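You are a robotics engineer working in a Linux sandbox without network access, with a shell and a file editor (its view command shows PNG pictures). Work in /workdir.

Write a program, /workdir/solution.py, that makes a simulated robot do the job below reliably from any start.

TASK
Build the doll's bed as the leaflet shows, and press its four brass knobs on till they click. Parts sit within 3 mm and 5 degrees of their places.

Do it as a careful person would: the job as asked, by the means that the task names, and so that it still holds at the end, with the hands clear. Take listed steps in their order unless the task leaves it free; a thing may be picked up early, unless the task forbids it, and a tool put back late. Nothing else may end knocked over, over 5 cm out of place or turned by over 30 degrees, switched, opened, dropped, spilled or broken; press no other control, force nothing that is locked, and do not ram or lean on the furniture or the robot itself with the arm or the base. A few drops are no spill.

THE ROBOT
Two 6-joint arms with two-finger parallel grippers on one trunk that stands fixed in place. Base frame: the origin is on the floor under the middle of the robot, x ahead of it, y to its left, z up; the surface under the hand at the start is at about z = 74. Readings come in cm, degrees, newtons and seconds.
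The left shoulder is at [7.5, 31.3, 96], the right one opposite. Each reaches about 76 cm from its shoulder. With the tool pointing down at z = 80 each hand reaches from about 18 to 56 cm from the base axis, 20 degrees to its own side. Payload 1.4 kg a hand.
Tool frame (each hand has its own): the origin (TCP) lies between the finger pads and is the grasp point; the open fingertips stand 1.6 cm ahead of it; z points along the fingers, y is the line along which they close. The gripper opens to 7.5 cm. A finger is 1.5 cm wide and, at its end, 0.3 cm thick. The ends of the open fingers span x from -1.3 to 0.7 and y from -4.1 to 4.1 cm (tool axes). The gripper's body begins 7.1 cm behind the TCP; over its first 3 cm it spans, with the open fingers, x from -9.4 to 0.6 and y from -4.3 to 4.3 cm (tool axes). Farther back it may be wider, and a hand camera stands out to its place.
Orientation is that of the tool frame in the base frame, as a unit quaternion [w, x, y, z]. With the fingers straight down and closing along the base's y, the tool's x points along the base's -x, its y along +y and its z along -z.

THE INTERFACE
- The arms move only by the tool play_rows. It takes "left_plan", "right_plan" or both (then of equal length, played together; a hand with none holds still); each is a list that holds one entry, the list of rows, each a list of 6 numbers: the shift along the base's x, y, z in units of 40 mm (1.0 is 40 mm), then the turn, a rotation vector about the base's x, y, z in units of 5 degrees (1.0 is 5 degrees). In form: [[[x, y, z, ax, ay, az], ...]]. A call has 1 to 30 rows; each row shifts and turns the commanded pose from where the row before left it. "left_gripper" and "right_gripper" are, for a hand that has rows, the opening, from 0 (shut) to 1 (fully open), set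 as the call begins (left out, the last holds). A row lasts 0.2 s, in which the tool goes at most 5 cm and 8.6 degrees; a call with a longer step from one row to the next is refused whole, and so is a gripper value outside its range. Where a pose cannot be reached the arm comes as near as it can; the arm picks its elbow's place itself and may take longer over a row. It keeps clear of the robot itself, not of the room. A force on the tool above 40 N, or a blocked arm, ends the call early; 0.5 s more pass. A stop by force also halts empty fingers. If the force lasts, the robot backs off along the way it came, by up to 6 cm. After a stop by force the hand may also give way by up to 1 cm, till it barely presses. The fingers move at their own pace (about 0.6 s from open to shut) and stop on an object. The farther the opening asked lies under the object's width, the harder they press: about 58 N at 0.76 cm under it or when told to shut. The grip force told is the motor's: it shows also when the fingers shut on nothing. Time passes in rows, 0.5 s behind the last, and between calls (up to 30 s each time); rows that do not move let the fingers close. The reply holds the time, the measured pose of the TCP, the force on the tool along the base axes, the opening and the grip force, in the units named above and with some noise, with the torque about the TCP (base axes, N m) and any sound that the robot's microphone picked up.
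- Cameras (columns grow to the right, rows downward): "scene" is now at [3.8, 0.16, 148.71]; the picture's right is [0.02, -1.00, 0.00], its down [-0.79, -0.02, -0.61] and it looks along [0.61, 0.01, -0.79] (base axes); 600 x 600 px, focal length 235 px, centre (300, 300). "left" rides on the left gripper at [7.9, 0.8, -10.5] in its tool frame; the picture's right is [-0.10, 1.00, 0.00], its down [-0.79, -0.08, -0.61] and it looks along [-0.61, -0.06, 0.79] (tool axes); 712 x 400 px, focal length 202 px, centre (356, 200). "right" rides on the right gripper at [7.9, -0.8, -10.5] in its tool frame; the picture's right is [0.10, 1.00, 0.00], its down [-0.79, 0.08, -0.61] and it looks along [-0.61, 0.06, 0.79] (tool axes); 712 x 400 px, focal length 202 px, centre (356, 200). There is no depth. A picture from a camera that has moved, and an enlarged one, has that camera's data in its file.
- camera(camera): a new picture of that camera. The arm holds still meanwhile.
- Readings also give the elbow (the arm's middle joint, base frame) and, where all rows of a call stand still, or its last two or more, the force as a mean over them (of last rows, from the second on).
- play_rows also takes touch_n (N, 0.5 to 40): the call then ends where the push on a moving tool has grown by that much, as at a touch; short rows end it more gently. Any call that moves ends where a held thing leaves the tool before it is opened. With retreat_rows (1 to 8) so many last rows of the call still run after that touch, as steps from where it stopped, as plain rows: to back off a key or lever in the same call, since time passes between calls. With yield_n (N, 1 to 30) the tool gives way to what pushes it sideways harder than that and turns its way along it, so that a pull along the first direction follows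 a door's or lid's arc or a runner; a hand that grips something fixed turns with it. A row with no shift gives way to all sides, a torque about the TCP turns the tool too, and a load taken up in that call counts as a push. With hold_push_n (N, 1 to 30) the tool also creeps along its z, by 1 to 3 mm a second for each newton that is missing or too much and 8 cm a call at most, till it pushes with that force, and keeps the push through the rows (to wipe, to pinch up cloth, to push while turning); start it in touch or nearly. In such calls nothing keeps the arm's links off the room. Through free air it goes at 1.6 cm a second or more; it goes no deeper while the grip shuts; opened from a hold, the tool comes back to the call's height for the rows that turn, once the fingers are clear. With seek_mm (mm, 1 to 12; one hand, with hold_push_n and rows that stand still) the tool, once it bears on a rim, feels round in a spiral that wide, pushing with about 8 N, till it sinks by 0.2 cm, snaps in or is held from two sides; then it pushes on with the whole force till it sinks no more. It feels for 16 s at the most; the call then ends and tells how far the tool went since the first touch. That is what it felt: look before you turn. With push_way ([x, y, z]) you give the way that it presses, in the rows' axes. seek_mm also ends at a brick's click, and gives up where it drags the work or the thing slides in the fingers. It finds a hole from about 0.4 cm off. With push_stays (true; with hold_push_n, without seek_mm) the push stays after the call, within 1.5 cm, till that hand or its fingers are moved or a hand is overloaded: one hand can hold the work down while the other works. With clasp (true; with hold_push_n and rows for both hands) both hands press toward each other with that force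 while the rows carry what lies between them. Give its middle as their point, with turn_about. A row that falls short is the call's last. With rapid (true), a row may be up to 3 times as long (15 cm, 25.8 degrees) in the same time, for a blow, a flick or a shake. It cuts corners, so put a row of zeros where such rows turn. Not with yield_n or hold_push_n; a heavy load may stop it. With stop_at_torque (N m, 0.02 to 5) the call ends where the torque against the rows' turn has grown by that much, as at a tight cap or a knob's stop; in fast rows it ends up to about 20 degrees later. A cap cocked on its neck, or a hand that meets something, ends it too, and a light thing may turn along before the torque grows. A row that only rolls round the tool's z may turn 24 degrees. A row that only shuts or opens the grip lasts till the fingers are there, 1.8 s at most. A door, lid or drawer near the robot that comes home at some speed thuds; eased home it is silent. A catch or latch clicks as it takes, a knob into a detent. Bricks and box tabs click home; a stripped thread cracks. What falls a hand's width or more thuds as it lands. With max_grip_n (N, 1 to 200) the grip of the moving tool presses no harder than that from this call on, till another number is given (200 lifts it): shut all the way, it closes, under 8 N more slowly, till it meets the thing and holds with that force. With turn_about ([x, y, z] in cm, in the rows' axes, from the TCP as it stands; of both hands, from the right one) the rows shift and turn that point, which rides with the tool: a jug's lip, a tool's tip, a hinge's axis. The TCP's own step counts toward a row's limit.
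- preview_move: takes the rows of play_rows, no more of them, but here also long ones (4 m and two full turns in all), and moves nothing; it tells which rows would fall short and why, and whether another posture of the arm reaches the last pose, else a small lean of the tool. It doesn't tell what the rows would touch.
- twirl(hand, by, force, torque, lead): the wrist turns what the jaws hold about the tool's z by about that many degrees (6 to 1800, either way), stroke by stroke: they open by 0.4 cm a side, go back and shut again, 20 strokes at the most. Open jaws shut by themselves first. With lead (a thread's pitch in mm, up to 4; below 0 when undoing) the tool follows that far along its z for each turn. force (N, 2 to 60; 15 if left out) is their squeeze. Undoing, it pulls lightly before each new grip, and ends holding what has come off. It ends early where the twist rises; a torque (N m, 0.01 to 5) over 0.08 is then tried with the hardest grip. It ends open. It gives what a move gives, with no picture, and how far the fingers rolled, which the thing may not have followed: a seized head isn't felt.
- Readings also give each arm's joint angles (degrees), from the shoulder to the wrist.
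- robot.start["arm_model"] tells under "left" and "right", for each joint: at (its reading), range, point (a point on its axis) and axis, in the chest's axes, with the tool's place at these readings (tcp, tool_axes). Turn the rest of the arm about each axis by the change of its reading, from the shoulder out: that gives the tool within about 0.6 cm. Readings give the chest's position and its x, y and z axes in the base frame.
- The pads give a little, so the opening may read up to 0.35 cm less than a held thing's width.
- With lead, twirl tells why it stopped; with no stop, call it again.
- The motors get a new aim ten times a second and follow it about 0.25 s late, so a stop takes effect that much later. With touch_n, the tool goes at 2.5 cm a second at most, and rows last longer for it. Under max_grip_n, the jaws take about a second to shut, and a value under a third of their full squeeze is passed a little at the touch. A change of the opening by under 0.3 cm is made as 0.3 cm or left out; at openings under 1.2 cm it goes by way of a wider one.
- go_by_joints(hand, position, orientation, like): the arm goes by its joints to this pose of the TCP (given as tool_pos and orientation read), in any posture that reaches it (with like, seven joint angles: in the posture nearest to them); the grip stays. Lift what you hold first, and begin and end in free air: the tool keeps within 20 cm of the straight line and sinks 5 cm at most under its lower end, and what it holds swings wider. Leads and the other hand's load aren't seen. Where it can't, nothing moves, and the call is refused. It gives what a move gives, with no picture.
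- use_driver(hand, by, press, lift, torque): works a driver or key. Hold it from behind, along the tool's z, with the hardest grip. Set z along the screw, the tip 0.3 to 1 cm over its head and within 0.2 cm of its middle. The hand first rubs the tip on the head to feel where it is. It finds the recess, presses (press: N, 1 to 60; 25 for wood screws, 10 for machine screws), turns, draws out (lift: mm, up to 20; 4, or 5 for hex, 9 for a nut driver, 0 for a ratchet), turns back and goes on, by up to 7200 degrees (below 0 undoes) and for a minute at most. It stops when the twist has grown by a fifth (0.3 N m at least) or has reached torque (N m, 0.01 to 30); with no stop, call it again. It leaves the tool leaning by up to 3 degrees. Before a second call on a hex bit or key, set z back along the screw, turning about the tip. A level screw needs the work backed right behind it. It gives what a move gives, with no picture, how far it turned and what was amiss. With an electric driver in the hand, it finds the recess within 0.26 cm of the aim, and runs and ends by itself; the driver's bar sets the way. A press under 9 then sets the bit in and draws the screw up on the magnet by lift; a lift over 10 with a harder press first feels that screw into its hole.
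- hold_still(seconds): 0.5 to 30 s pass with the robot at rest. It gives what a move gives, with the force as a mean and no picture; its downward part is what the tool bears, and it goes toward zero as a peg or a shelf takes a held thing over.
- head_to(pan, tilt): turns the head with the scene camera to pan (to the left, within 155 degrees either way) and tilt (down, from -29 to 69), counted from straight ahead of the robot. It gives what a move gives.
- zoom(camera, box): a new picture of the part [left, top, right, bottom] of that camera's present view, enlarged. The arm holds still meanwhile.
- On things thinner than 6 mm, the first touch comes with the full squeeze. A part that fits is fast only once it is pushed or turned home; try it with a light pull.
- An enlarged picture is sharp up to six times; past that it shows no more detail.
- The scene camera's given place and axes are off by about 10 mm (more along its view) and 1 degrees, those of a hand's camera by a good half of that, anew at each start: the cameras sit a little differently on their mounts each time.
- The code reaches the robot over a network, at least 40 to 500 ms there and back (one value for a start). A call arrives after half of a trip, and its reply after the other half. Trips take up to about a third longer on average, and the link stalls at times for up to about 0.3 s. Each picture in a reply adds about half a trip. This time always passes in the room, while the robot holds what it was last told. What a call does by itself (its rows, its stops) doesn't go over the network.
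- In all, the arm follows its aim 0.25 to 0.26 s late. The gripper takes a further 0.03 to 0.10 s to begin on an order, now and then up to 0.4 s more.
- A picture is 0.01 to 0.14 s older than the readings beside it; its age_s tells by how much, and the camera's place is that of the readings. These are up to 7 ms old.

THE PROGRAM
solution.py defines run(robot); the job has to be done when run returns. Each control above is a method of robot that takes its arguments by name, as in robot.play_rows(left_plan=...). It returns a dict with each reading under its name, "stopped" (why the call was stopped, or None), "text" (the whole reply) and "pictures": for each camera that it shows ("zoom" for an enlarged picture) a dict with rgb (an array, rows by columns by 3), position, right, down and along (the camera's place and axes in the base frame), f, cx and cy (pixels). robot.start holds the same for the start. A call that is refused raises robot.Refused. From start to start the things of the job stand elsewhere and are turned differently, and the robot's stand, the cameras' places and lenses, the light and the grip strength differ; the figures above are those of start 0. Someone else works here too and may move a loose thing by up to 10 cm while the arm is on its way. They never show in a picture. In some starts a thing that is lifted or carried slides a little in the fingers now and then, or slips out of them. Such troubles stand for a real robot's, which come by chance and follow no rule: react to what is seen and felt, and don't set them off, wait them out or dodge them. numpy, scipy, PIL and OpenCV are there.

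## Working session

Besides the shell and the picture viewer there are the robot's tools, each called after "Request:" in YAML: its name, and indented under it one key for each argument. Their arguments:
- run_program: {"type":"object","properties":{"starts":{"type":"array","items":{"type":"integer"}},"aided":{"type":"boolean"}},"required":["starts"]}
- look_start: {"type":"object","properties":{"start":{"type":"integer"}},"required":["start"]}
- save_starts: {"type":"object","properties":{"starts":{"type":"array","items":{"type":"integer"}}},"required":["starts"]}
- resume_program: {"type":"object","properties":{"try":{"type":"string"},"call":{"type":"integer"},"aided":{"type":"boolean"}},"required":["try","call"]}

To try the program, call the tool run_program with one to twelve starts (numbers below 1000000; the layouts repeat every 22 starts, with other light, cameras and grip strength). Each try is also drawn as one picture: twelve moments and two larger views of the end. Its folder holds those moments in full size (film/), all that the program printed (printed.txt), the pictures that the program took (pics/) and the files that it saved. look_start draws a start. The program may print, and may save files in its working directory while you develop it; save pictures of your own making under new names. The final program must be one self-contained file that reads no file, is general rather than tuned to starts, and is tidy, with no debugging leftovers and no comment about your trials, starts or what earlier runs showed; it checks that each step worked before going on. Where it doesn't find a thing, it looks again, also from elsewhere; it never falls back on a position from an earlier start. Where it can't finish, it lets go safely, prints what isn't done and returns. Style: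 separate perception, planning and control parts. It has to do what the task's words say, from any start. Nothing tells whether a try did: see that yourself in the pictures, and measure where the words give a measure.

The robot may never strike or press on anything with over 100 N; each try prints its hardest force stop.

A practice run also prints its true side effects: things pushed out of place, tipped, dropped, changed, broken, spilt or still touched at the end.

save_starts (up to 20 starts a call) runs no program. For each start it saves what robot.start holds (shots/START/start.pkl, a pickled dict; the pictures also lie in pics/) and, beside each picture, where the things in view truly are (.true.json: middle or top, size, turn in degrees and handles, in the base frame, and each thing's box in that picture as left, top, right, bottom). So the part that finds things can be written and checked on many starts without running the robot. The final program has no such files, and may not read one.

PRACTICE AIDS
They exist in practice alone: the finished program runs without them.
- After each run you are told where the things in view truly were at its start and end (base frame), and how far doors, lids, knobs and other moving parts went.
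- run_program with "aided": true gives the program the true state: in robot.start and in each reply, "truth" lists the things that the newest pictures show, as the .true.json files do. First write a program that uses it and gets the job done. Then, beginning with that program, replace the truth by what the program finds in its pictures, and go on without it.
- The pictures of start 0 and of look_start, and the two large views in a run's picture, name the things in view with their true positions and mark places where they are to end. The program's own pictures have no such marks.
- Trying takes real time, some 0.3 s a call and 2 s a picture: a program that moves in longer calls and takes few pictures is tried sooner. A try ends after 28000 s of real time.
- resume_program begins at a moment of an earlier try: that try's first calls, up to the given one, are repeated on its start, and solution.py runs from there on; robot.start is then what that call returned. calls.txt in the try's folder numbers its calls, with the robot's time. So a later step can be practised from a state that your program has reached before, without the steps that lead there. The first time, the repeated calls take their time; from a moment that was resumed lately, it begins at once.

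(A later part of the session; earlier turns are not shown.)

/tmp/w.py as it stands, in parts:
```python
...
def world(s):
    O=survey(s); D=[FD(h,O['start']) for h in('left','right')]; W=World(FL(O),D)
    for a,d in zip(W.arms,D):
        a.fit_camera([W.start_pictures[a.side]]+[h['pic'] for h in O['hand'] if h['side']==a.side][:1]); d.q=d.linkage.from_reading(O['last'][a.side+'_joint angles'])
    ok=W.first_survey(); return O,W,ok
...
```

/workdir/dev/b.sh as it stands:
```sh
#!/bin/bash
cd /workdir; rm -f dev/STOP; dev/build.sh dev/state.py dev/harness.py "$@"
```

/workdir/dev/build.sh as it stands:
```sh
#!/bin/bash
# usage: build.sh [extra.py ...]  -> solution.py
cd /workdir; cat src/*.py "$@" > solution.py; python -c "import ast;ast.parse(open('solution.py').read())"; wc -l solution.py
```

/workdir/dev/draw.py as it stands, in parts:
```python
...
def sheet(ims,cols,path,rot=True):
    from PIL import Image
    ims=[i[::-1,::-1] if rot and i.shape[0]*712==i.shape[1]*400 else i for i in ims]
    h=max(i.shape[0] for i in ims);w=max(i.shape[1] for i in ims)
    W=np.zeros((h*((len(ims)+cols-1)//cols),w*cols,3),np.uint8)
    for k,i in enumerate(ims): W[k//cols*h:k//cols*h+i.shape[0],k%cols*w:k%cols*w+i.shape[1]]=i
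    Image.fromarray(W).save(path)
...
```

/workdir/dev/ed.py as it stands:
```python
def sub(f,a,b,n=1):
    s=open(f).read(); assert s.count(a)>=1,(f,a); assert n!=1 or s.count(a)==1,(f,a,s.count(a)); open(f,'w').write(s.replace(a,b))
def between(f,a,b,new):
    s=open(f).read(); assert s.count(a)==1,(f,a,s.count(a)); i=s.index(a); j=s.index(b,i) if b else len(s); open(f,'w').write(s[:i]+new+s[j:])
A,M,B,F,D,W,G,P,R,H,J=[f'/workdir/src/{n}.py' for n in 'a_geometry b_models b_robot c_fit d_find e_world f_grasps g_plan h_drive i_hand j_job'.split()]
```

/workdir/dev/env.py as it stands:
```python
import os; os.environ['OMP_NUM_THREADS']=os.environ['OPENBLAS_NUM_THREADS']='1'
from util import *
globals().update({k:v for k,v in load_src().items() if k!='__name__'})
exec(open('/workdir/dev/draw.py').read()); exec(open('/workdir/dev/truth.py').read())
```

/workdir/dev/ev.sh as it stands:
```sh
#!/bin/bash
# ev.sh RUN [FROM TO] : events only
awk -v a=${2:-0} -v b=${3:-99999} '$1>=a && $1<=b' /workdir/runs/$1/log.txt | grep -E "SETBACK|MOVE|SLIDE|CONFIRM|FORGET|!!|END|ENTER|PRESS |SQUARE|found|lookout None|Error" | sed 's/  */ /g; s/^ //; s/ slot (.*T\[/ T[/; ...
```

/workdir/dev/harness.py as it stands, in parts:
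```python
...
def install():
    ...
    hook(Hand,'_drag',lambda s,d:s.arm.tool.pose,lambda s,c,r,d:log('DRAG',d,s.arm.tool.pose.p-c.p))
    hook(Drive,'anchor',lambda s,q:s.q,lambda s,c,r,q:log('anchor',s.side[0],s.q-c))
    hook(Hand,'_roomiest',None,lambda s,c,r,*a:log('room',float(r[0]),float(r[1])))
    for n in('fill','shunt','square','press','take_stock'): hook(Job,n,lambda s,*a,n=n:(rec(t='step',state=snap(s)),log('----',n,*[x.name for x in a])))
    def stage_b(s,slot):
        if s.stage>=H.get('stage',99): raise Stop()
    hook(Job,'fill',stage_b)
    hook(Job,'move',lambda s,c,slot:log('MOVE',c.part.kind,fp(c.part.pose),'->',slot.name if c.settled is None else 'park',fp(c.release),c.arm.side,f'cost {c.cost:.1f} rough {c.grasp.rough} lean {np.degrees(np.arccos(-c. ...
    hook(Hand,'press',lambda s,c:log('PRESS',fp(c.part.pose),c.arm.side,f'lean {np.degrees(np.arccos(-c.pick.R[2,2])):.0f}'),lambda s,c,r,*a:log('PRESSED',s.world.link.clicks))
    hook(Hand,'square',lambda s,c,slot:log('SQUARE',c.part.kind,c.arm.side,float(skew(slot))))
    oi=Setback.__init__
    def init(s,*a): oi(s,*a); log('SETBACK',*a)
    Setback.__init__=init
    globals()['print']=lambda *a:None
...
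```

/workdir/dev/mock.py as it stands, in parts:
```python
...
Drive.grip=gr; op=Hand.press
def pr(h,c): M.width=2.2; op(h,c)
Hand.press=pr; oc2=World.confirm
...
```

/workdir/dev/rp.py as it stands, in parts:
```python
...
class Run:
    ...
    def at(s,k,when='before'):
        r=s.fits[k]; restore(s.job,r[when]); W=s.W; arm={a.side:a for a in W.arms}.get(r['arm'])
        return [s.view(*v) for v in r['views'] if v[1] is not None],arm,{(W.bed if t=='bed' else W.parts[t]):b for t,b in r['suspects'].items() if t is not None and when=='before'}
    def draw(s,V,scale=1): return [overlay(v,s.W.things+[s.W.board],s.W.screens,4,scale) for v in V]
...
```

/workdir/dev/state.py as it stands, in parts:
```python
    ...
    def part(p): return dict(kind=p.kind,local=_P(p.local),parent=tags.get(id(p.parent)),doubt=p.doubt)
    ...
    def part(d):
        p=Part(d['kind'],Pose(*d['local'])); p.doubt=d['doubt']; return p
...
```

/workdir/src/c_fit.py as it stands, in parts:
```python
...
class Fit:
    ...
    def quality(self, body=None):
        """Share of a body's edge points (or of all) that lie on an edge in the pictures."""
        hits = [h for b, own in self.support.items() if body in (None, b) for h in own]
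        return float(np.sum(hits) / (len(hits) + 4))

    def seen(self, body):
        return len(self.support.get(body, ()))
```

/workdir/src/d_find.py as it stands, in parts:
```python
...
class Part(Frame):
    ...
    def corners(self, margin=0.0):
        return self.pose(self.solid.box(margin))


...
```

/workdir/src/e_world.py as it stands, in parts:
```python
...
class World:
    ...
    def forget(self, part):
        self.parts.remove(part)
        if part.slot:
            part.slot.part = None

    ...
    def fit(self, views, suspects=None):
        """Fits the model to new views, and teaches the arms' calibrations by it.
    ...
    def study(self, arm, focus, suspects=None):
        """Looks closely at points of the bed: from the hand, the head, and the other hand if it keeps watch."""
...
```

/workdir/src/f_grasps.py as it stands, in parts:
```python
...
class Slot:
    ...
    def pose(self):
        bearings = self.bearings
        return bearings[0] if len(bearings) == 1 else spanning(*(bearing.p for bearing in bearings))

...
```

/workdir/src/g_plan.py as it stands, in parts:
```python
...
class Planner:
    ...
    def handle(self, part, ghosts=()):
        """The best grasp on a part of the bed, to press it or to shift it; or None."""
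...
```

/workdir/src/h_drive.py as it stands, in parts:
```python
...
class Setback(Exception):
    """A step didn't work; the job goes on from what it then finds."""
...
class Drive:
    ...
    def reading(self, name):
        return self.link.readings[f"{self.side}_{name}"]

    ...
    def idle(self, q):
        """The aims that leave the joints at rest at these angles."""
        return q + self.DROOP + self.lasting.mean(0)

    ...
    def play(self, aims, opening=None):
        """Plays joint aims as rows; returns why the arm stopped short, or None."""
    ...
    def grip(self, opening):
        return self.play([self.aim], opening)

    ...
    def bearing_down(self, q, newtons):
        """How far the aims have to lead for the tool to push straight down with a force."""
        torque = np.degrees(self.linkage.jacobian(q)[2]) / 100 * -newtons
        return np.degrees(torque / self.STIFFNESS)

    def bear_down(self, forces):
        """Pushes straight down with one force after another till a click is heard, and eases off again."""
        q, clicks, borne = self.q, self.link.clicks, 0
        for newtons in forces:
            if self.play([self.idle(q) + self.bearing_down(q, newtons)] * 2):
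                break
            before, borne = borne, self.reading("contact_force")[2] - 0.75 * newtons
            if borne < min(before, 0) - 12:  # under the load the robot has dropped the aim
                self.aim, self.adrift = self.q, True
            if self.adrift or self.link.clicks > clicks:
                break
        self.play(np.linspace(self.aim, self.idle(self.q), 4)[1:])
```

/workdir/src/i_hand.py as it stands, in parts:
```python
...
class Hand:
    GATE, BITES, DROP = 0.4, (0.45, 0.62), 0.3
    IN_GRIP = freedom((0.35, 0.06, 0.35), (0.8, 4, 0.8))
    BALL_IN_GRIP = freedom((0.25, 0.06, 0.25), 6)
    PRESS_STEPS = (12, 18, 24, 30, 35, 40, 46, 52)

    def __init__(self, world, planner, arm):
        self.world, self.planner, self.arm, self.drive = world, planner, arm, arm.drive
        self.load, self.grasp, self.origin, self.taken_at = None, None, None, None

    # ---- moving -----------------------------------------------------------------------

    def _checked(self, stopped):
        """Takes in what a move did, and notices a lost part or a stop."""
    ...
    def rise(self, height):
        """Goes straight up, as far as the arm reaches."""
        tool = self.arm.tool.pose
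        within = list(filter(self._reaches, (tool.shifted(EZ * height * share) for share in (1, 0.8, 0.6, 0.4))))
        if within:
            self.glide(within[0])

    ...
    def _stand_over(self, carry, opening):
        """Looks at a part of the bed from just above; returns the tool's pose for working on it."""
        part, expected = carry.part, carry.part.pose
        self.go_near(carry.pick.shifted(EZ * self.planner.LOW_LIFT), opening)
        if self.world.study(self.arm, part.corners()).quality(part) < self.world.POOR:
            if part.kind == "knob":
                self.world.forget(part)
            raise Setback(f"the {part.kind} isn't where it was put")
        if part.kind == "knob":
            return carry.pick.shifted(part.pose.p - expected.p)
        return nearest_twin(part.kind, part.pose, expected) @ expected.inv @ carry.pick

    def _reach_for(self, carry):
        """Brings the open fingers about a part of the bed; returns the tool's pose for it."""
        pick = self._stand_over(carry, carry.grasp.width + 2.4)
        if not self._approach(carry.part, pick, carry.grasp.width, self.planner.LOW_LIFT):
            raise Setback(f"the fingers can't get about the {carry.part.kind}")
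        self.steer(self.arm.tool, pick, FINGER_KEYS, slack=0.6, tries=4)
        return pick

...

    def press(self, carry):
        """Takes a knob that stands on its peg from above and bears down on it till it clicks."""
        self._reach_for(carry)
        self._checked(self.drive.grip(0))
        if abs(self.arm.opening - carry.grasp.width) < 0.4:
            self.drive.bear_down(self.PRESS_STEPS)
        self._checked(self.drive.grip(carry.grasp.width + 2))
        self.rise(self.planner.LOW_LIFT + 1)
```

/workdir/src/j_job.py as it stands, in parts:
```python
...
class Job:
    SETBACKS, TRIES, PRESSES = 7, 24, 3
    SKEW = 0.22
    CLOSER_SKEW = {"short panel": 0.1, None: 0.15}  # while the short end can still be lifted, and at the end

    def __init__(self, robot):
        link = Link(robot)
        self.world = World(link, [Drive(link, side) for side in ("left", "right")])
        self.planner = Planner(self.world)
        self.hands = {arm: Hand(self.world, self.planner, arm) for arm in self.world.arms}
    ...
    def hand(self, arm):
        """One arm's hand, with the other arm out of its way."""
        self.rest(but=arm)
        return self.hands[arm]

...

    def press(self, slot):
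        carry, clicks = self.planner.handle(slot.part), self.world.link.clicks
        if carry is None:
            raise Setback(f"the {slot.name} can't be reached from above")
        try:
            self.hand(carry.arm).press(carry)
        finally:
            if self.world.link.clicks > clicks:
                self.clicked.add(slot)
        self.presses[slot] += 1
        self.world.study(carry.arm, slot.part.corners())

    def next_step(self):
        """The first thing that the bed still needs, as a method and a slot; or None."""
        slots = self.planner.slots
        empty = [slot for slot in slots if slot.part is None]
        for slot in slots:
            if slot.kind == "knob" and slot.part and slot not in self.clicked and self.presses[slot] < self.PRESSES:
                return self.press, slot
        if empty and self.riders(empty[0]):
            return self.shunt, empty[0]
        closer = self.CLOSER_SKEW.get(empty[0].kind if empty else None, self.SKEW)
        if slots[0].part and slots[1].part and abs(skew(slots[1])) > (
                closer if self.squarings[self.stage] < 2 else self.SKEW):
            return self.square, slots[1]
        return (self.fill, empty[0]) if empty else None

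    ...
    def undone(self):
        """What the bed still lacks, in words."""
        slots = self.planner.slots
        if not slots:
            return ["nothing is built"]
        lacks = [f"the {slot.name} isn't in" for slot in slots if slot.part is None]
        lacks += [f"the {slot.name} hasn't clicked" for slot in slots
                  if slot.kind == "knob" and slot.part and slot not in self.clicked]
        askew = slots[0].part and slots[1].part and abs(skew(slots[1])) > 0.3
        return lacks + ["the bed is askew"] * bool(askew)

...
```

```bash
cd /workdir; cat runs/024_start18/log.txt | sed 's/  */ /g; s/| T(.*//; s/ d\[[^]]*\]//g' | cut -c1-200; ls runs/024_start18/pics | head -30; cat dev/mont.py | head -20
```

```text
 806 1311.0 cwd /workdir/runs/024_start18 (0.0, 18)
 806 1311.0 ---- press far knob of the tall end
 807 1320.6 mv r 22 d [-52.39 -90.11 43.41 52.92 -13.19 -8.77] e [-0.1 -0.36 0.12 -0.18 -0.3 -0.23]
 808 1325.8 mv l 14 d [-43.7 31.88 -46.97 2.76 -62.29 -99.8 ] e [-0.04 0.2 -0.65 0.37 0.27 0.43]
 808 1325.8 lookout [ 14.62 14.99 99.36 17.72 -52.4 -92.01]
 809 1332.1 mv r 24 d [ 19.72 50.33 14.3 -57.08 -52.1 -91.79] e [ 0. -0.16 0.12 0.06 0.2 0. ]
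 809 1332.1 face True
 810 1332.1 FIT#0 v1 q0.82 | tool 0.17,0.3 0.2s
 810 1332.1 PRESS (55.96,17.16,93.16 y0.5 t0.0) left lean 20
 811 1334.5 mv l 1 d [ 0.03 -0.21 0.75 -0.37 -0.25 -0.4 ] e [-0.13 0.33 -0.67 0.19 -0.04 -0.28]
 815 1334.5 FIT#1 v4 q0.90 | bed 0.14,0.0 | tool 0.25,0.3 | tool 0.16,0.1 
 815 1334.5 room 5.00 1.40
 816 1340.8 mv l 6 d [ 0.88 2. 7.91 -9.62 0.42 0.92] e [-0.12 0.34 -0.4 0.41 0.09 -0.04]
 816 1340.8 steer [-0.6 0.7 -0.4 -0.1 0.3 -0. -0.6 0.7 -0.4]
 816 1340.8 steer [-0.6 0.7 -0.4 -0.1 0.3 -0. -0.6 0.7 -0.4]
 817 1342.4 mv l 1 d [ 0. -0.12 0. 0. -0.48 -0.23] e [-0.19 0.03 0.13 -0.08 -0.02 -0.08]
 818 1343.9 mv l 1 d [ 0. 0. 0. 0. -0.54 0. ] e [-0.01 0.01 -0.02 -0.03 0.22 0.02]
 818 1343.9 steered 2 [-0.3 0.4 -0.2 -0.1 0.4 -0. -0.3 0.3 -0.4]
 819 1345.3 grip 0.00 -> 2.08
 820 1345.3 LOOK 0 pic 5 T[54.9, 16.7, 93.0] y-147.0 t1 T[46.4, 16.6, 83.6] y-89.0 t0 w 2.08 50.10 T [-0.11, -0.05, -0.02]
 820 1345.3 newtons 6
 821 1347.3 bear lead [ 0.03 1.63 1.05 1.3 0.32 -0.02] dq [-0.07 0.17 0.01 0.16 0.18 -0.05] F [0.7, 0.4, 3.3] None
 822 1347.3 LOOK 6 pic 6 T[54.8, 16.7, 92.9] y-147.0 t1 T[46.4, 16.6, 83.6] y-89.0 t0 w 2.08 49.60 T [-0.13, 0.01, -0.04]
 822 1347.3 newtons 12
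 823 1349.4 bear lead [ 0. 3.52 2.29 2.79 0.79 -0.14] dq [-0.04 0.37 0.03 0.21 0.21 -0.01] F [-5.0, 2.9, 6.7] None
 824 1349.4 LOOK 12 pic 7 T[54.8, 16.8, 92.9] y-147.0 t2 T[46.3, 16.6, 83.5] y-89.0 t0 w 2.08 50.00 T [-0.19, -0.05, -0.01]
 824 1349.4 newtons 18
 825 1351.5 !! play_rows None heard: snap
 825 1351.5 bear lead [-0.01 5.31 3.53 4.21 1.07 -0.13] dq [-0.03 0.67 0.05 0.33 0.42 -0.09] F [-5.8, 2.5, 12.1] None
 826 1351.5 LOOK 18 pic 8 T[54.8, 16.7, 92.8] y-147.0 t1 T[46.3, 16.6, 83.6] y-89.0 t0 w 2.08 50.00 T [-0.18, 0.03, -0.01]
 827 1353.9 bear lead [-0.07 0.17 -0.25 0.27 0.38 0.03] dq [-0.01 0.21 0.1 -0.02 0.05 -0.12] F [-6.7, 2.0, 0.1] None
 828 1353.9 LOOK end pic 9 T[54.8, 16.7, 92.8] y-147.0 t1 T[46.3, 16.6, 83.6] y-89.0 t0 w 2.08 49.80 T [-0.09, -0.2, -0.04]
 829 1356.0 grip 4.20 -> 4.19
 830 1358.1 mv l 4 d [ 0. 4.44 -16.88 12.56 0. 0. ] e [-0.02 -0.74 -1.58 -0.21 -0.08 0.09]
 830 1358.1 PRESSED 1
 830 1358.1 END stopped
868_zoom.json
868_zoom.png
872_right.json
872_right.png
874_left.json
874_left.png
875_zoom.json
875_zoom.png
876_zoom.json
876_zoom.png
877_zoom.json
877_zoom.png
882_zoom.json
882_zoom.png
884_zoom.json
884_zoom.png
886_zoom.json
886_zoom.png
888_zoom.json
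888_zoom.png
890_zoom.json
890_zoom.png
import sys
from PIL import Image, ImageDraw
# usage: mont.py out cols [r] files...   (r rotates hand pictures by 180)
out=sys.argv[1]; cols=int(sys.argv[2]); fs=sys.argv[3:]; rot=False; sc=1
if fs[0]=='r': rot=True; fs=fs[1:]
if fs[0].startswith('s='): sc=float(fs[0][2:]); fs=fs[1:]
ims=[Image.open(f).convert('RGB') for f in fs]
ims=[i.rotate(180) if rot and i.width!=i.height else i for i in ims]
if sc!=1: ims=[i.resize((int(i.width*sc),int(i.height*sc)),Image.LANCZOS) for i in ims]
w=max(i.width for i in ims);h=max(i.height for i in ims)
W=Image.new('RGB',(w*cols,h*((len(ims)+cols-1)//cols)))
for k,i in enumerate(ims):
    ImageDraw.Draw(i).text((3,3),fs[k].split('/')[-1],fill=(255,255,0)); W.paste(i,((k%cols)*w,(k//cols)*h))
W.save(out)
```

```bash
cd /workdir; awk '$1>=1010 && $1<=1092' runs/022_start18/log.txt | grep -E "study off|ENTER|SETBACK|lookout|dip|MOVE|steered" | sed 's/  */ /g; s/ d\[.*//' | cut -c1-110; dev/ev.sh 022_start18 0 432 | cut -c1-110; dev/ev.sh 022_start12 | grep -vE "^[0-9]+ MOVE|^T [0-9]+ CONFIRM True|PRESS|snap" | cut -c1-110;  dev/ev.sh 022_start16 | grep -vE "^[0-9]+ MOVE|^T [0-9]+ CONFIRM True|PRESS|snap" | cut -c1-110; cat dev/rp.py
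```

```text
1010 1624.4 MOVE knob (39.23,-25.98,76.00 y5.2 t90.0) -> near knob of the tall end (40.67,17.06,93.16 y29.0 t0
1016 1641.2 steered 1 [-0.4 -0.3 0.4 -0.3 -0.1 0. 0. -0.3 0.4]
1020 1653.9 lookout [ 34.86 -61.46 132.59 74.62 45.94 50.06]
1026 1656.8 study off [-1.72 0.36 1.11] T[38.2, 16.3, 94.6] y176.0 t1
1031 1663.2 study off [ 0.89 -0.28 1.46] T[40.2, 16.5, 95.0] y176.0 t5
1032 1668.2 steered 1 [-1.7 -0.3 0. 0.7 -0.4 0. ]
1035 1672.9 steered 3 [-0.8 0.2 -0.1 0.5 0.2 -0. ]
1039 1672.9 study off [-0.13 0.2 0.33] T[39.2, 16.4, 93.9] y178.0 t2
1048 1678.0 study off [0.62 0.2 2.74] T[39.2, 16.5, 96.2] y178.0 t3
1053 1686.8 study off [-0.08 0.03 1.18] T[39.4, 16.4, 94.7] y178.0 t3
1055 1693.5 steered 2 [-1.1 -1.1 -0.3 -1.9 0.2 -0. ]
1059 1699.8 steered 4 [ 0.7 -0.2 0.3 -1.2 1. 0. ]
1063 1699.8 study off [-0.24 0.05 0.35] T[39.4, 16.4, 93.9] y176.0 t3
1073 1709.5 study off [0.15 0.1 2.4 ] T[39.5, 16.4, 95.9] y176.0 t3
1078 1714.5 study off [-0.78 -0.01 0.66] T[39.0, 16.3, 94.2] y176.0 t0
1080 1721.1 steered 2 [ 1.2 -0.7 1.1 -0.4 -0.6 0. ]
1082 1724.2 steered 2 [-0.1 -0.4 -0.7 -0.7 -0.1 -0. ]
1086 1724.2 study off [-0.06 -0.18 0.53] T[39.8, 16.5, 94.1] y172.0 t3
1091 1729.4 SETBACK the near knob of the tall end doesn't go in
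8 found ['tall end(62.1,18.6 y-0.5)', 'short end(57.8,-2.7 y162.2)', 'tall panel(54.0,-30.7,75.5 y-0.6)', 'sho
17 MOVE slat (47.5,15.7 y81.4) -> park (56.5,34.2,75.1 y-5.2) left cost 5.8 lean 15
37 MOVE knob (42.8,-11.9,76.0 y165.1 t96.8) -> park (39.0,-33.3,76.2 y-113.6 t90.0) right cost 3.2 lean 8
49 MOVE knob (55.5,-17.0,76.0 y124.6 t85.6) -> park (38.6,-26.4,76.2 y-156.1 t90.0) right cost 4.9 lean 19
62 MOVE tall end (62.1,18.7 y-1.2) -> tall end (47.4,16.8 y-0.6) left cost 1.8 lean 15
86 CONFIRM True tall end (47.3,16.8 y-0.8) T[46.2, 16.5, 83.5] y-90.0 t0
86 MOVE short end (57.9,-2.8 y162.2) -> short end (46.9,-10.1 y-0.8) right cost 2.2 lean 30
144 CONFIRM True short end (46.9,-10.2 y-1.5) T[46.2, -10.4, 81.5] y-91.0 t0
144 MOVE rail (53.6,30.2 y-1.0) -> park (49.0,0.2,75.1 y-6.8) left cost 5.1 lean 15
157 MOVE rail (49.0,0.2 y173.2) -> far rail (52.9,3.0,79.3 y89.8) right cost 2.1 lean 30
T 202 CONFIRM False far rail (52.9,3.1,80.8 y89.2 t0.2) T[46.2, 16.5, 83.5] y-90.0 t0
208 SLIDE [0.0 0.4 0. ] [-0.1 0.0 1.5 -0.2 0.0 1.4]
226 CONFIRM True far rail (52.9,3.3,79.3 y89.1 t0.5) T[46.2, 16.5, 83.5] y-90.0 t0
226 MOVE rail (53.6,25.7 y-0.7) -> near rail (41.3,3.5,79.3 y-90.9) left cost 1.7 lean 0
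T 269 CONFIRM False near rail (41.2,3.6,80.1 y-90.6 t3.4) T[46.2, 16.5, 83.5] y-90.0 t0
274 SLIDE [-0.0 -0.3 -0. ] [ 0.1 -0. 0. 0.0 0.0 1.6 ]
289 CONFIRM False near rail (41.2,3.4,80.1 y-90.8 t3.1) T[46.2, 16.5, 83.5] y-90.0 t0
294 SLIDE [0.0 0.5 0. ] [ 0.1 0.0 0.0 -0.2 0.0 1.5]
309 CONFIRM True near rail (41.2,3.4,79.4 y89.2 t0.5) T[46.2, 16.5, 83.5] y-90.0 t0
309 MOVE slat (41.2,45.5 y79.8) -> slat 5 (47.2,12.9,81.2 y-0.4) left cost 0.7 lean 30
T 347 CONFIRM True slat 5 (47.3,12.9,81.2 y-0.7 t0.4) T[46.3, 12.6, 82.0] y0.0 t0
347 MOVE slat (45.9,41.3 y89.3) -> slat 1 (47.0,-6.2,81.1 y-0.6) left cost 1.2 lean 30
T 391 CONFIRM True slat 1 (46.9,-6.1,81.1 y-0.8 t0.6) T[46.1, -6.5, 82.0] y180.0 t0
392 SQUARE short end right 0.2
431 CONFIRM True short end (47.1,-10.0 y0.0) T[46.3, -10.3, 81.5] y-89.0 t0
431 MOVE slat (56.3,34.1 y174.1) -> slat 4 (47.2,8.3,81.2 y0.1) left cost 0.9 lean 15
8 found ['tall end(61.7,8.5 y-0.3)', 'short end(45.1,-13.6 y12.1)', 'tall panel(53.9,-40.9,75.5 y-0.2)', 'shor
112 CONFIRM True tall end (46.9,6.6 y-0.2) T[46.1, 6.6, 83.5] y-90.0 t0
145 CONFIRM True short end (46.8,-20.1 y-0.2) T[46.2, -20.2, 81.5] y90.0 t0
T 206 CONFIRM False far rail (52.6,-6.7,80.0 y90.0 t3.1) T[46.0, 6.6, 83.5] y-90.0 t0
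211 SLIDE [ 0. -0.3 -0. ] [ 0.0 0.0 -0.0 0.0 -0.0 1.4]
223 CONFIRM True far rail (52.6,-6.9,79.3 y89.9 t0.5) T[46.0, 6.6, 83.5] y-90.0 t0
T 275 CONFIRM False near rail (40.8,-6.6,80.0 y-90.0 t3.0) T[46.0, 6.6, 83.5] y-90.0 t0
280 SLIDE [-0. -0.3 -0. ] [0.0 0.0 0.0 0.0 0.0 1.4]
294 CONFIRM True near rail (40.8,-6.9,79.3 y90.0 t0.5) T[46.0, 6.5, 83.5] y-90.0 t0
477 SQUARE short end right 0.4
493 CONFIRM True short end (46.7,-20.3 y-0.2) T[46.1, -20.5, 81.5] y90.0 t0
632 SQUARE short end right -0.1
649 CONFIRM True short end (46.7,-20.3 y0.3) T[46.1, -20.5, 81.5] y91.0 t0
709 FORGET knob (38.9,-42.8,76.0 y21.6 t90.0)
709 FORGET knob (38.3,-40.3,76.0 y-153.1 t90.0)
709 found ['knob(38.3,-45.2,76.0 y-35.7 t80.6)', 'knob(39.8,-40.0,76.0 y154.1 t84.1)']
855 lookout None
897 !! play_rows stopped in row 2 (left hand): the arm was blocked (hand on something outside); the commanded 
923 found ['knob(38.7,-27.8,76.0 y1.9 t156.4)']
923 SETBACK the knob isn't where it was
928 FORGET knob (38.8,-28.0,76.0 y9.0 t156.4)
937 found ['knob(38.2,-27.9,76.0 y12.9 t153.5)']
937 SETBACK no knob was within reach
1002 END undone []
8 found ['tall end(56.2,-7.7 y-0.4)', 'short end(39.3,-43.8 y167.5)', 'tall panel(48.2,-57.2,75.5 y179.5)', 's
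84 CONFIRM True tall end (41.6,-3.6 y-0.5) T[41.3, -2.4, 83.5] y-90.0 t0
136 CONFIRM True short end (41.3,-30.6 y-0.8) T[41.4, -29.4, 81.5] y90.0 t0
582 found ['knob(44.8,-63.1,76.0 y-21.2 t85.3)', 'knob(32.6,-60.8,76.0 y111.0 t169.2)']
582 SETBACK the knob isn't where it was
FT 651 CONFIRM True far knob of the tall end (50.1,-3.8,93.2 y-0.7 t0.1) T[49.8, -2.4, 92.9] y138.0 t0
817 FORGET knob (32.1,-60.1,76.0 y102.3 t169.2)
824 found ['knob(32.6,-60.4,76.0 y163.1 t83.3)']
824 SETBACK no knob was within reach
894 END undone []
import sys; sys.path.insert(0,'/workdir/dev')
from env import *
exec(open('/workdir/dev/state.py').read())
class Run:
    def __init__(s,name):
        s.d='/workdir/runs/'+name; s.st=pickle.load(open(s.d+'/start.pkl','rb')); s.R=records(s.d); s.job=Job(FakeRobot(s.st)); s.W=s.job.world
        s.files=[f for f in sorted(glob.glob(s.d+'/pics/*.png'),key=lambda f:int(os.path.basename(f).split('_')[0])) if not os.path.basename(f).startswith('000')]
        s.cams={'scene':s.W.scene,**{a.side:a.camera for a in s.W.arms}}; s.fits={r['k']:r for r in s.R if r['t']=='fit'}
    def view(s,cam,i,meta=None): return View({**load_pic(s.files[i]),**(meta or {})},s.cams[cam])
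    def at(s,k,when='before'):
        r=s.fits[k]; restore(s.job,r[when]); W=s.W; arm={a.side:a for a in W.arms}.get(r['arm'])
        return [s.view(*v) for v in r['views'] if v[1] is not None],arm,{(W.bed if t=='bed' else W.parts[t]):b for t,b in r['suspects'].items() if t is not None and when=='before'}
    def draw(s,V,scale=1): return [overlay(v,s.W.things+[s.W.board],s.W.screens,4,scale) for v in V]
if __name__=='__main__':
    r=Run(sys.argv[1]); ims=[]
    for k in sys.argv[2:]:
        k,*sel=k.split(':'); V,a,S=r.at(int(k.rstrip('b')),'before' if k[-1]=='b' else 'after'); ims+=r.draw([V[int(i)] for i in sel] if sel else V)
    sheet(ims,2 if len(ims)!=3 else 3,'/tmp/l.png')
```

```bash
cd /workdir; cat > /tmp/q.py <<'EOF'
import sys; sys.path.insert(0,'/workdir/dev')
from rp import *
r=Run('022_start18')
for k in (135,137,139,140,141,142):
    V,a,S=r.at(k); f=r.W.fit(V,S); kn=r.job.planner.slots[11].part
    print(k,round(f.quality(kn),2),f.seen(kn),kn.pose.p.round(2),round(kn.pose.tilt,1))
V,a,S=r.at(139,'after'); sheet(r.draw(V[2:3])+[Image.fromarray(V[2].rgb)],2,'/tmp/l.png')
EOF
python /tmp/q.py; dev/ev.sh 022_start12 900 1002 | cut -c1-140;  dev/ev.sh 022_start12 0 112 | cut -c1-140
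```

```text
135 0.87 416 [56.03 17.12 93.2 ] 0.4
137 0.88 422 [55.97 17.14 93.22] 0.3
139 0.39 421 [57.83 16.84 93.34] 7.9
140 0.43 382 [57.89 16.9  93.03] 6.6
141 0.37 386 [57.86 16.83 93.06] 3.7
142 0.44 435 [57.96 16.68 93.11] 6.8
903 PRESS (38.2,6.6,93.1 y-0.6 t0.6) left lean 10
913 !! play_rows None heard: snap
919 MOVE knob (37.4,-23.5,76.0 y-176.5 t90.0) -> park (38.7,-41.2,76.2 y9.0 t90.0) right cost 6.4 lean 21
923 found ['knob(38.7,-27.8,76.0 y1.9 t156.4)']
923 SETBACK the knob isn't where it was
928 FORGET knob (38.8,-28.0,76.0 y9.0 t156.4)
937 found ['knob(38.2,-27.9,76.0 y12.9 t153.5)']
937 SETBACK no knob was within reach
942 MOVE knob (38.2,-28.2,76.0 y10.3 t153.5) -> park (39.0,-45.6,76.2 y-132.8 t90.0) right cost 4.2 lean 19
945 MOVE knob (38.9,-28.0,76.0 y79.2 t89.5) -> near knob of the short end (38.1,-20.3,89.1 y-29.8) right cost 0.4 lean 14
T 981 CONFIRM True near knob of the short end (38.2,-20.5,89.1 y0.4 t0.9) T[37.6, -20.6, 88.9] y-178.0 t0
982 PRESS (38.2,-20.5,89.1 y0.4 t0.9) right lean 10
995 !! play_rows None heard: snap
1002 END undone []
8 found ['tall end(61.7,8.5 y-0.3)', 'short end(45.1,-13.6 y12.1)', 'tall panel(53.9,-40.9,75.5 y-0.2)', 'short panel(54.0,-3
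17 MOVE slat (46.6,5.6 y83.8) -> park (51.4,32.7,75.1 y-83.1) left cost 5.2 lean 0
30 MOVE knob (36.8,-2.2,75.6 y125.6 t87.8) -> park (38.4,-45.7,76.2 y169.5 t90.0) right cost 4.5 lean 6
45 MOVE knob (57.7,-2.5,76.0 y-112.0 t90.5) -> park (39.7,-39.7,76.2 y155.7 t90.0) right cost 8.9 lean 22
60 MOVE knob (56.9,-15.8,76.0 y-101.0 t90.3) -> park (38.8,-27.0,76.2 y79.2 t90.0) right cost 8.6 rough True lean 1
78 MOVE tall end (61.6,9.0 y1.9) -> tall end (47.1,6.6 y-0.3) left cost 2.1 lean 30
112 CONFIRM True tall end (46.9,6.6 y-0.2) T[46.1, 6.6, 83.5] y-90.0 t0
112 MOVE short end (45.1,-13.7 y12.3) -> short end (46.8,-20.3 y-0.2) right cost 1.1 lean 0Traceback (most recent call last):
  File "/tmp/q.py", line 7, in <module>
    V,a,S=r.at(139,'after'); sheet(r.draw(V[2:3])+[Image.fromarray(V[2].rgb)],2,'/tmp/l.png')
                             ~~~~~^^^^^^^^^^^^^^^^^^^^^^^^^^^^^^^^^^^^^^^^^^^^^^^^^^^^^^^^^^^
  File "<string>", line 13, in sheet
AttributeError: 'Image' object has no attribute 'shape'. Did you mean: 'save'?
```

```bash
cd /workdir; cat > /tmp/e.py <<'EOF'
import sys; sys.path.insert(0,'/workdir/dev')
from ed import *
between(R,'    def bear_down(self',None,'''    def bear_down(self, forces):
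        """Pushes straight down with one force after another till a click is heard, and eases off again."""
        q, clicks = self.q, self.link.clicks
        for newtons in forces:
            stopped = self.play([self.idle(q) + self.bearing_down(q, newtons)] * 2)
            slack = self.reading("contact_force")[2] < 0.75 * newtons - 13
            if slack:  # under the load the robot has dropped the aim
                self.aim, self.adrift = self.q, True
            if stopped or slack or self.link.clicks > clicks:
                break
        self.play(np.linspace(self.aim, self.idle(self.q), 4)[1:])
''')
between(H,'    def press(self, carry):',None,'''    def press(self, carry, earlier):
        """Takes a knob that stands on its peg from above and bears down on it till it clicks.

        A knob that is cocked jams under any force, so a new grip comes before a harder push.
        """
        self._reach_for(carry)
        self._checked(self.drive.grip(0))
        held = self.arm.opening
        if abs(held - carry.grasp.width) < 0.4:
            self.drive.bear_down(self.PUSHES + self.HARDER_PUSHES[:earlier])
        self._checked(self.drive.grip(carry.grasp.width + 2))
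        self.rise(self.planner.LOW_LIFT + 1)
        if held < 1:
            self.world.forget(carry.part)
            raise Setback("the knob isn't on its peg")
''')
sub(H,"    PRESS_STEPS = (12, 18, 24, 30, 35, 40, 46, 52)\n","    PUSHES, HARDER_PUSHES = (12, 18, 24, 29, 12, 24, 30), (35, 40, 46, 52)\n")
sub(H,'''        if self.world.study(self.arm, part.corners()).quality(part) < self.world.POOR:
            if part.kind == "knob":''','''        if self.world.study(self.arm, part.corners()).quality(part) < self.world.POOR + 0.2 * (part.kind == "knob"):
            if part.kind == "knob":''')
sub(J,"SETBACKS, TRIES, PRESSES = 7, 24, 3","SETBACKS, TRIES, PRESSES = 7, 24, 7")
between(J,'    def press(self, slot):','    def next_step','''    def press(self, slot):
        knob, clicks = slot.part, self.world.link.clicks
        carry = self.planner.handle(knob)
        if carry is None:
            raise Setback(f"the {slot.name} can't be reached from above")
        try:
            self.hand(carry.arm).press(carry, self.presses[knob])
        finally:
            if self.world.link.clicks > clicks:
                self.clicked.add(knob)
        self.presses[knob] += 1
        self.world.study(carry.arm, knob.corners())

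    def unclicked(self):
        """The slots whose knob stands on its peg, but hasn't been heard to snap on."""
        return [slot for slot in self.planner.slots
                if slot.kind == "knob" and slot.part and slot.part not in self.clicked]

''')
sub(J,'''        for slot in slots:
            if slot.kind == "knob" and slot.part and slot not in self.clicked and self.presses[slot] < self.PRESSES:
''','''        for slot in self.unclicked():
            if self.presses[slot.part] < self.PRESSES:
''')
sub(J,'''        lacks += [f"the {slot.name} hasn't clicked" for slot in slots
                  if slot.kind == "knob" and slot.part and slot not in self.clicked]
''','''        lacks += [f"the {slot.name} hasn't clicked" for slot in self.unclicked()]
''')
EOF
python /tmp/e.py; sed -i "s/hook(Hand,'press',lambda s,c:log/hook(Hand,'press',lambda s,c,e:log/" dev/harness.py; sed -i 's/def pr(h,c): M.width=2.2; op(h,c)/def pr(h,c,e): M.width=2.2; op(h,c,e)/' dev/mock.py; grep -h "SETBACK" runs/01[3-9]*/log.txt runs/022*/log.txt | sed 's/^ *[0-9]* *[0-9.]* *SETBACK//' | cut -c1-70 | sort | uniq -c | sort -rn | head -40; grep "left the fingers" runs/*/log.txt | cut -c1-120
```

```text
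     21  a pose is out of reach
     14  no rail was within reach
     13  the near rail doesn't go in
     12  no knob was within reach
     10  the rail lies otherwise than thought
     10  no way is clear
      8  the knob isn't where it was
      8  no tall end was within reach
      8  no slat was within reach
      7  the slat lies otherwise than thought
      5  the slat isn't where it was
      5  the knob lies otherwise than thought
      4  the tall panel doesn't go in
      3  the tall panel doesn't go back in its holder
      3  something keeps the fingers from the knob
      2  the tall end left the fingers
      2  the knob left the fingers
      2  the fingers have no room about the knob
      2  the far rail doesn't go in
      2  the arm stopped: a pose was out of reach
      1  the tall panel isn't where it was
      1  the tall panel isn't in its place
      1  the slat 2 isn't in its place
      1  the slat 2 doesn't go in
      1  the short panel stuck in its joint
      1  the short panel or its joint isn't where it should show
      1  the rail left the fingers
      1  the near rail isn't in its place
      1  the near knob of the tall end doesn't go in
      1  the fingers have no room about the slat
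      1  the far rail isn't in its place
      1  the arm stopped: stopped in row 3 (left hand): the force on the tool 
      1  the arm stopped: stopped in row 1 (left hand): the force on the tool 
runs/013_start8/log.txt:  79  156.6   SETBACK the tall end left the fingers
runs/014_start10/log.txt: 111  210.0   SETBACK the knob left the fingers
runs/019_start12/log.txt:1189 1983.6   SETBACK the knob left the fingers
runs/019_start15/log.txt:  95  202.4   SETBACK the tall end left the fingers
runs/019_start4/log.txt:1374 1328.3   SETBACK the rail left the fingers
```

```bash
cd /workdir; echo '{"setbacks":5,"limit":2300}' > dev/cfg.json; dev/b.sh; (python dev/mock.py 3 2>&1 | tail -3) & (python dev/mock.py 14 2>&1 | tail -3); wait; cp -r src bak/src_0215
```

```text
3178 solution.py
    readings={k:v for k,v in W.link.readings.items() if k not in('pictures','arm_model')},clicked=[S.index(s) for s in job.clicked],
                                                                                                   ~~~~~~~^^^
ValueError: <sol.Part object at 0x7efc2aae1630> is not in list
    readings={k:v for k,v in W.link.readings.items() if k not in('pictures','arm_model')},clicked=[S.index(s) for s in job.clicked],
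                                                                                                   ~~~~~~~^^^
ValueError: <sol.Part object at 0x7f1fca454ad0> is not in list
```

```bash
cd /workdir; grep -n "clicked" dev/state.py | cut -c1-250; sed -i 's/clicked=\[S.index(s) for s in job.clicked\]/clicked=[k for k,s in enumerate(S) if s.part in job.clicked]/' dev/state.py
```

```text
10:        readings={k:v for k,v in W.link.readings.items() if k not in('pictures','arm_model')},clicked=[S.index(s) for s in job.clicked],
31:        job.clicked={job.planner.slots[k] for k in s.get('clicked',[])}
```

```bash
cd /workdir; cat dev/state.py; cat dev/cfg.json; cat dev/b.sh dev/build.sh; wc -l src/*.py
```

```text
import pickle,time,traceback,os,json,glob
def _P(p): return (p.p.copy(),p.R.copy())
def snap(job):
    W=job.world; tags={id(W.bed):'bed',**{id(a.tool):a.side for a in W.arms},**{id(p):k for k,p in enumerate(W.parts)}}
    def part(p): return dict(kind=p.kind,local=_P(p.local),parent=tags.get(id(p.parent)),doubt=p.doubt)
    idx=lambda p: W.parts.index(p) if p in W.parts else None
    cams={id(W.scene):'scene',**{id(a.camera):a.side for a in W.arms}}
    S=job.planner.slots
    return dict(scene=_P(W.scene.local),board=_P(W.board.local),bed=_P(W.bed.local),felt={cams[id(k)]:v for k,v in W.felt.items()},
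        readings={k:v for k,v in W.link.readings.items() if k not in('pictures','arm_model')},clicked=[k for k,s in enumerate(S) if s.part in job.clicked],
        arms=[dict(cam=_P(a.camera.local),x=a.calibration.x.copy(),P=a.calibration.P.copy(),at=a.calibration.looked_at.copy(),aim=a.drive.aim.copy(),adrift=a.drive.adrift,lead=(a.drive.lasting.copy(),a.drive.passing.copy(),a.drive.learnt_at.copy()),
                   load=idx(job.hands[a].load),origin=job.hands[a].origin and _P(job.hands[a].origin),grasp=job.hands[a].grasp and (_P(job.hands[a].grasp.local),job.hands[a].grasp.width)) for a in W.arms],
        parts=[part(p) for p in W.parts],holder=W.holder and part(W.holder),site=S and _P(S[0].pose@Pose((0,-END_SPACING/2,0))),slots=[idx(s.part) for s in S])
def restore(job,s,readings=True):
    W=job.world; cams={'scene':W.scene,**{a.side:a.camera for a in W.arms}}
    def part(d):
        p=Part(d['kind'],Pose(*d['local'])); p.doubt=d['doubt']; return p
    W.scene.local,W.board.local,W.bed.local=(Pose(*s[k]) for k in('scene','board','bed')); W.felt={cams[k]:v for k,v in s['felt'].items()}
    if readings: W.link.readings={**W.link.readings,**s['readings']}
    W.parts=[part(d) for d in s['parts']]; W.holder=s['holder'] and part(s['holder'])
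    tags={'bed':W.bed,None:None,**{a.side:a.tool for a in W.arms},**dict(enumerate(W.parts))}
    for p,d in zip(W.parts,s['parts']): p.parent=tags[d['parent']]
    for a,d in zip(W.arms,s['arms']):
        a.camera.local=Pose(*d['cam']); c=a.calibration; c.x,c.P,c.looked_at=d['x'].copy(),d['P'].copy(),d['at'].copy(); a.drive.aim=d['aim']; a.drive.adrift=d.get('adrift',False)
        if isinstance(d['lead'],tuple): a.drive.lasting,a.drive.passing,a.drive.learnt_at=d['lead']
        h=job.hands[a]; h.taken_at=a.tool.pose; h.origin=d.get('origin') and Pose(*d['origin']); h.load=None if d['load'] is None else W.parts[d['load']]; h.grasp=d['grasp'] and Grasp(Pose(*d['grasp'][0]),d['grasp'][1],0)
    if s['site']:
        job.planner.slots=bed_slots(Pose(*s['site']))
        for sl,k in zip(job.planner.slots,s['slots']):
            if k is not None: sl.part=W.parts[k]; sl.part.slot=sl
        job.clicked={job.planner.slots[k] for k in s.get('clicked',[])}
    W.update()
class FakeRobot:
    Refused=RuntimeError
    def __init__(s,st): s.start=st
def records(d):
    out=[]
    with open(d+'/rec.pkl','rb') as f:
        while True:
            try: out.append(pickle.load(f))
            except Exception: return out
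{"setbacks":5,"limit":2300}
#!/bin/bash
cd /workdir; rm -f dev/STOP; dev/build.sh dev/state.py dev/harness.py "$@"
#!/bin/bash
# usage: build.sh [extra.py ...]  -> solution.py
cd /workdir; cat src/*.py "$@" > solution.py; python -c "import ast;ast.parse(open('solution.py').read())"; wc -l solution.py
   264 src/a_geometry.py
   115 src/b_models.py
   213 src/b_robot.py
   302 src/c_fit.py
   295 src/d_find.py
   305 src/e_world.py
   254 src/f_grasps.py
   434 src/g_plan.py
   174 src/h_drive.py
   410 src/i_hand.py
   249 src/j_job.py
  3015 total
```

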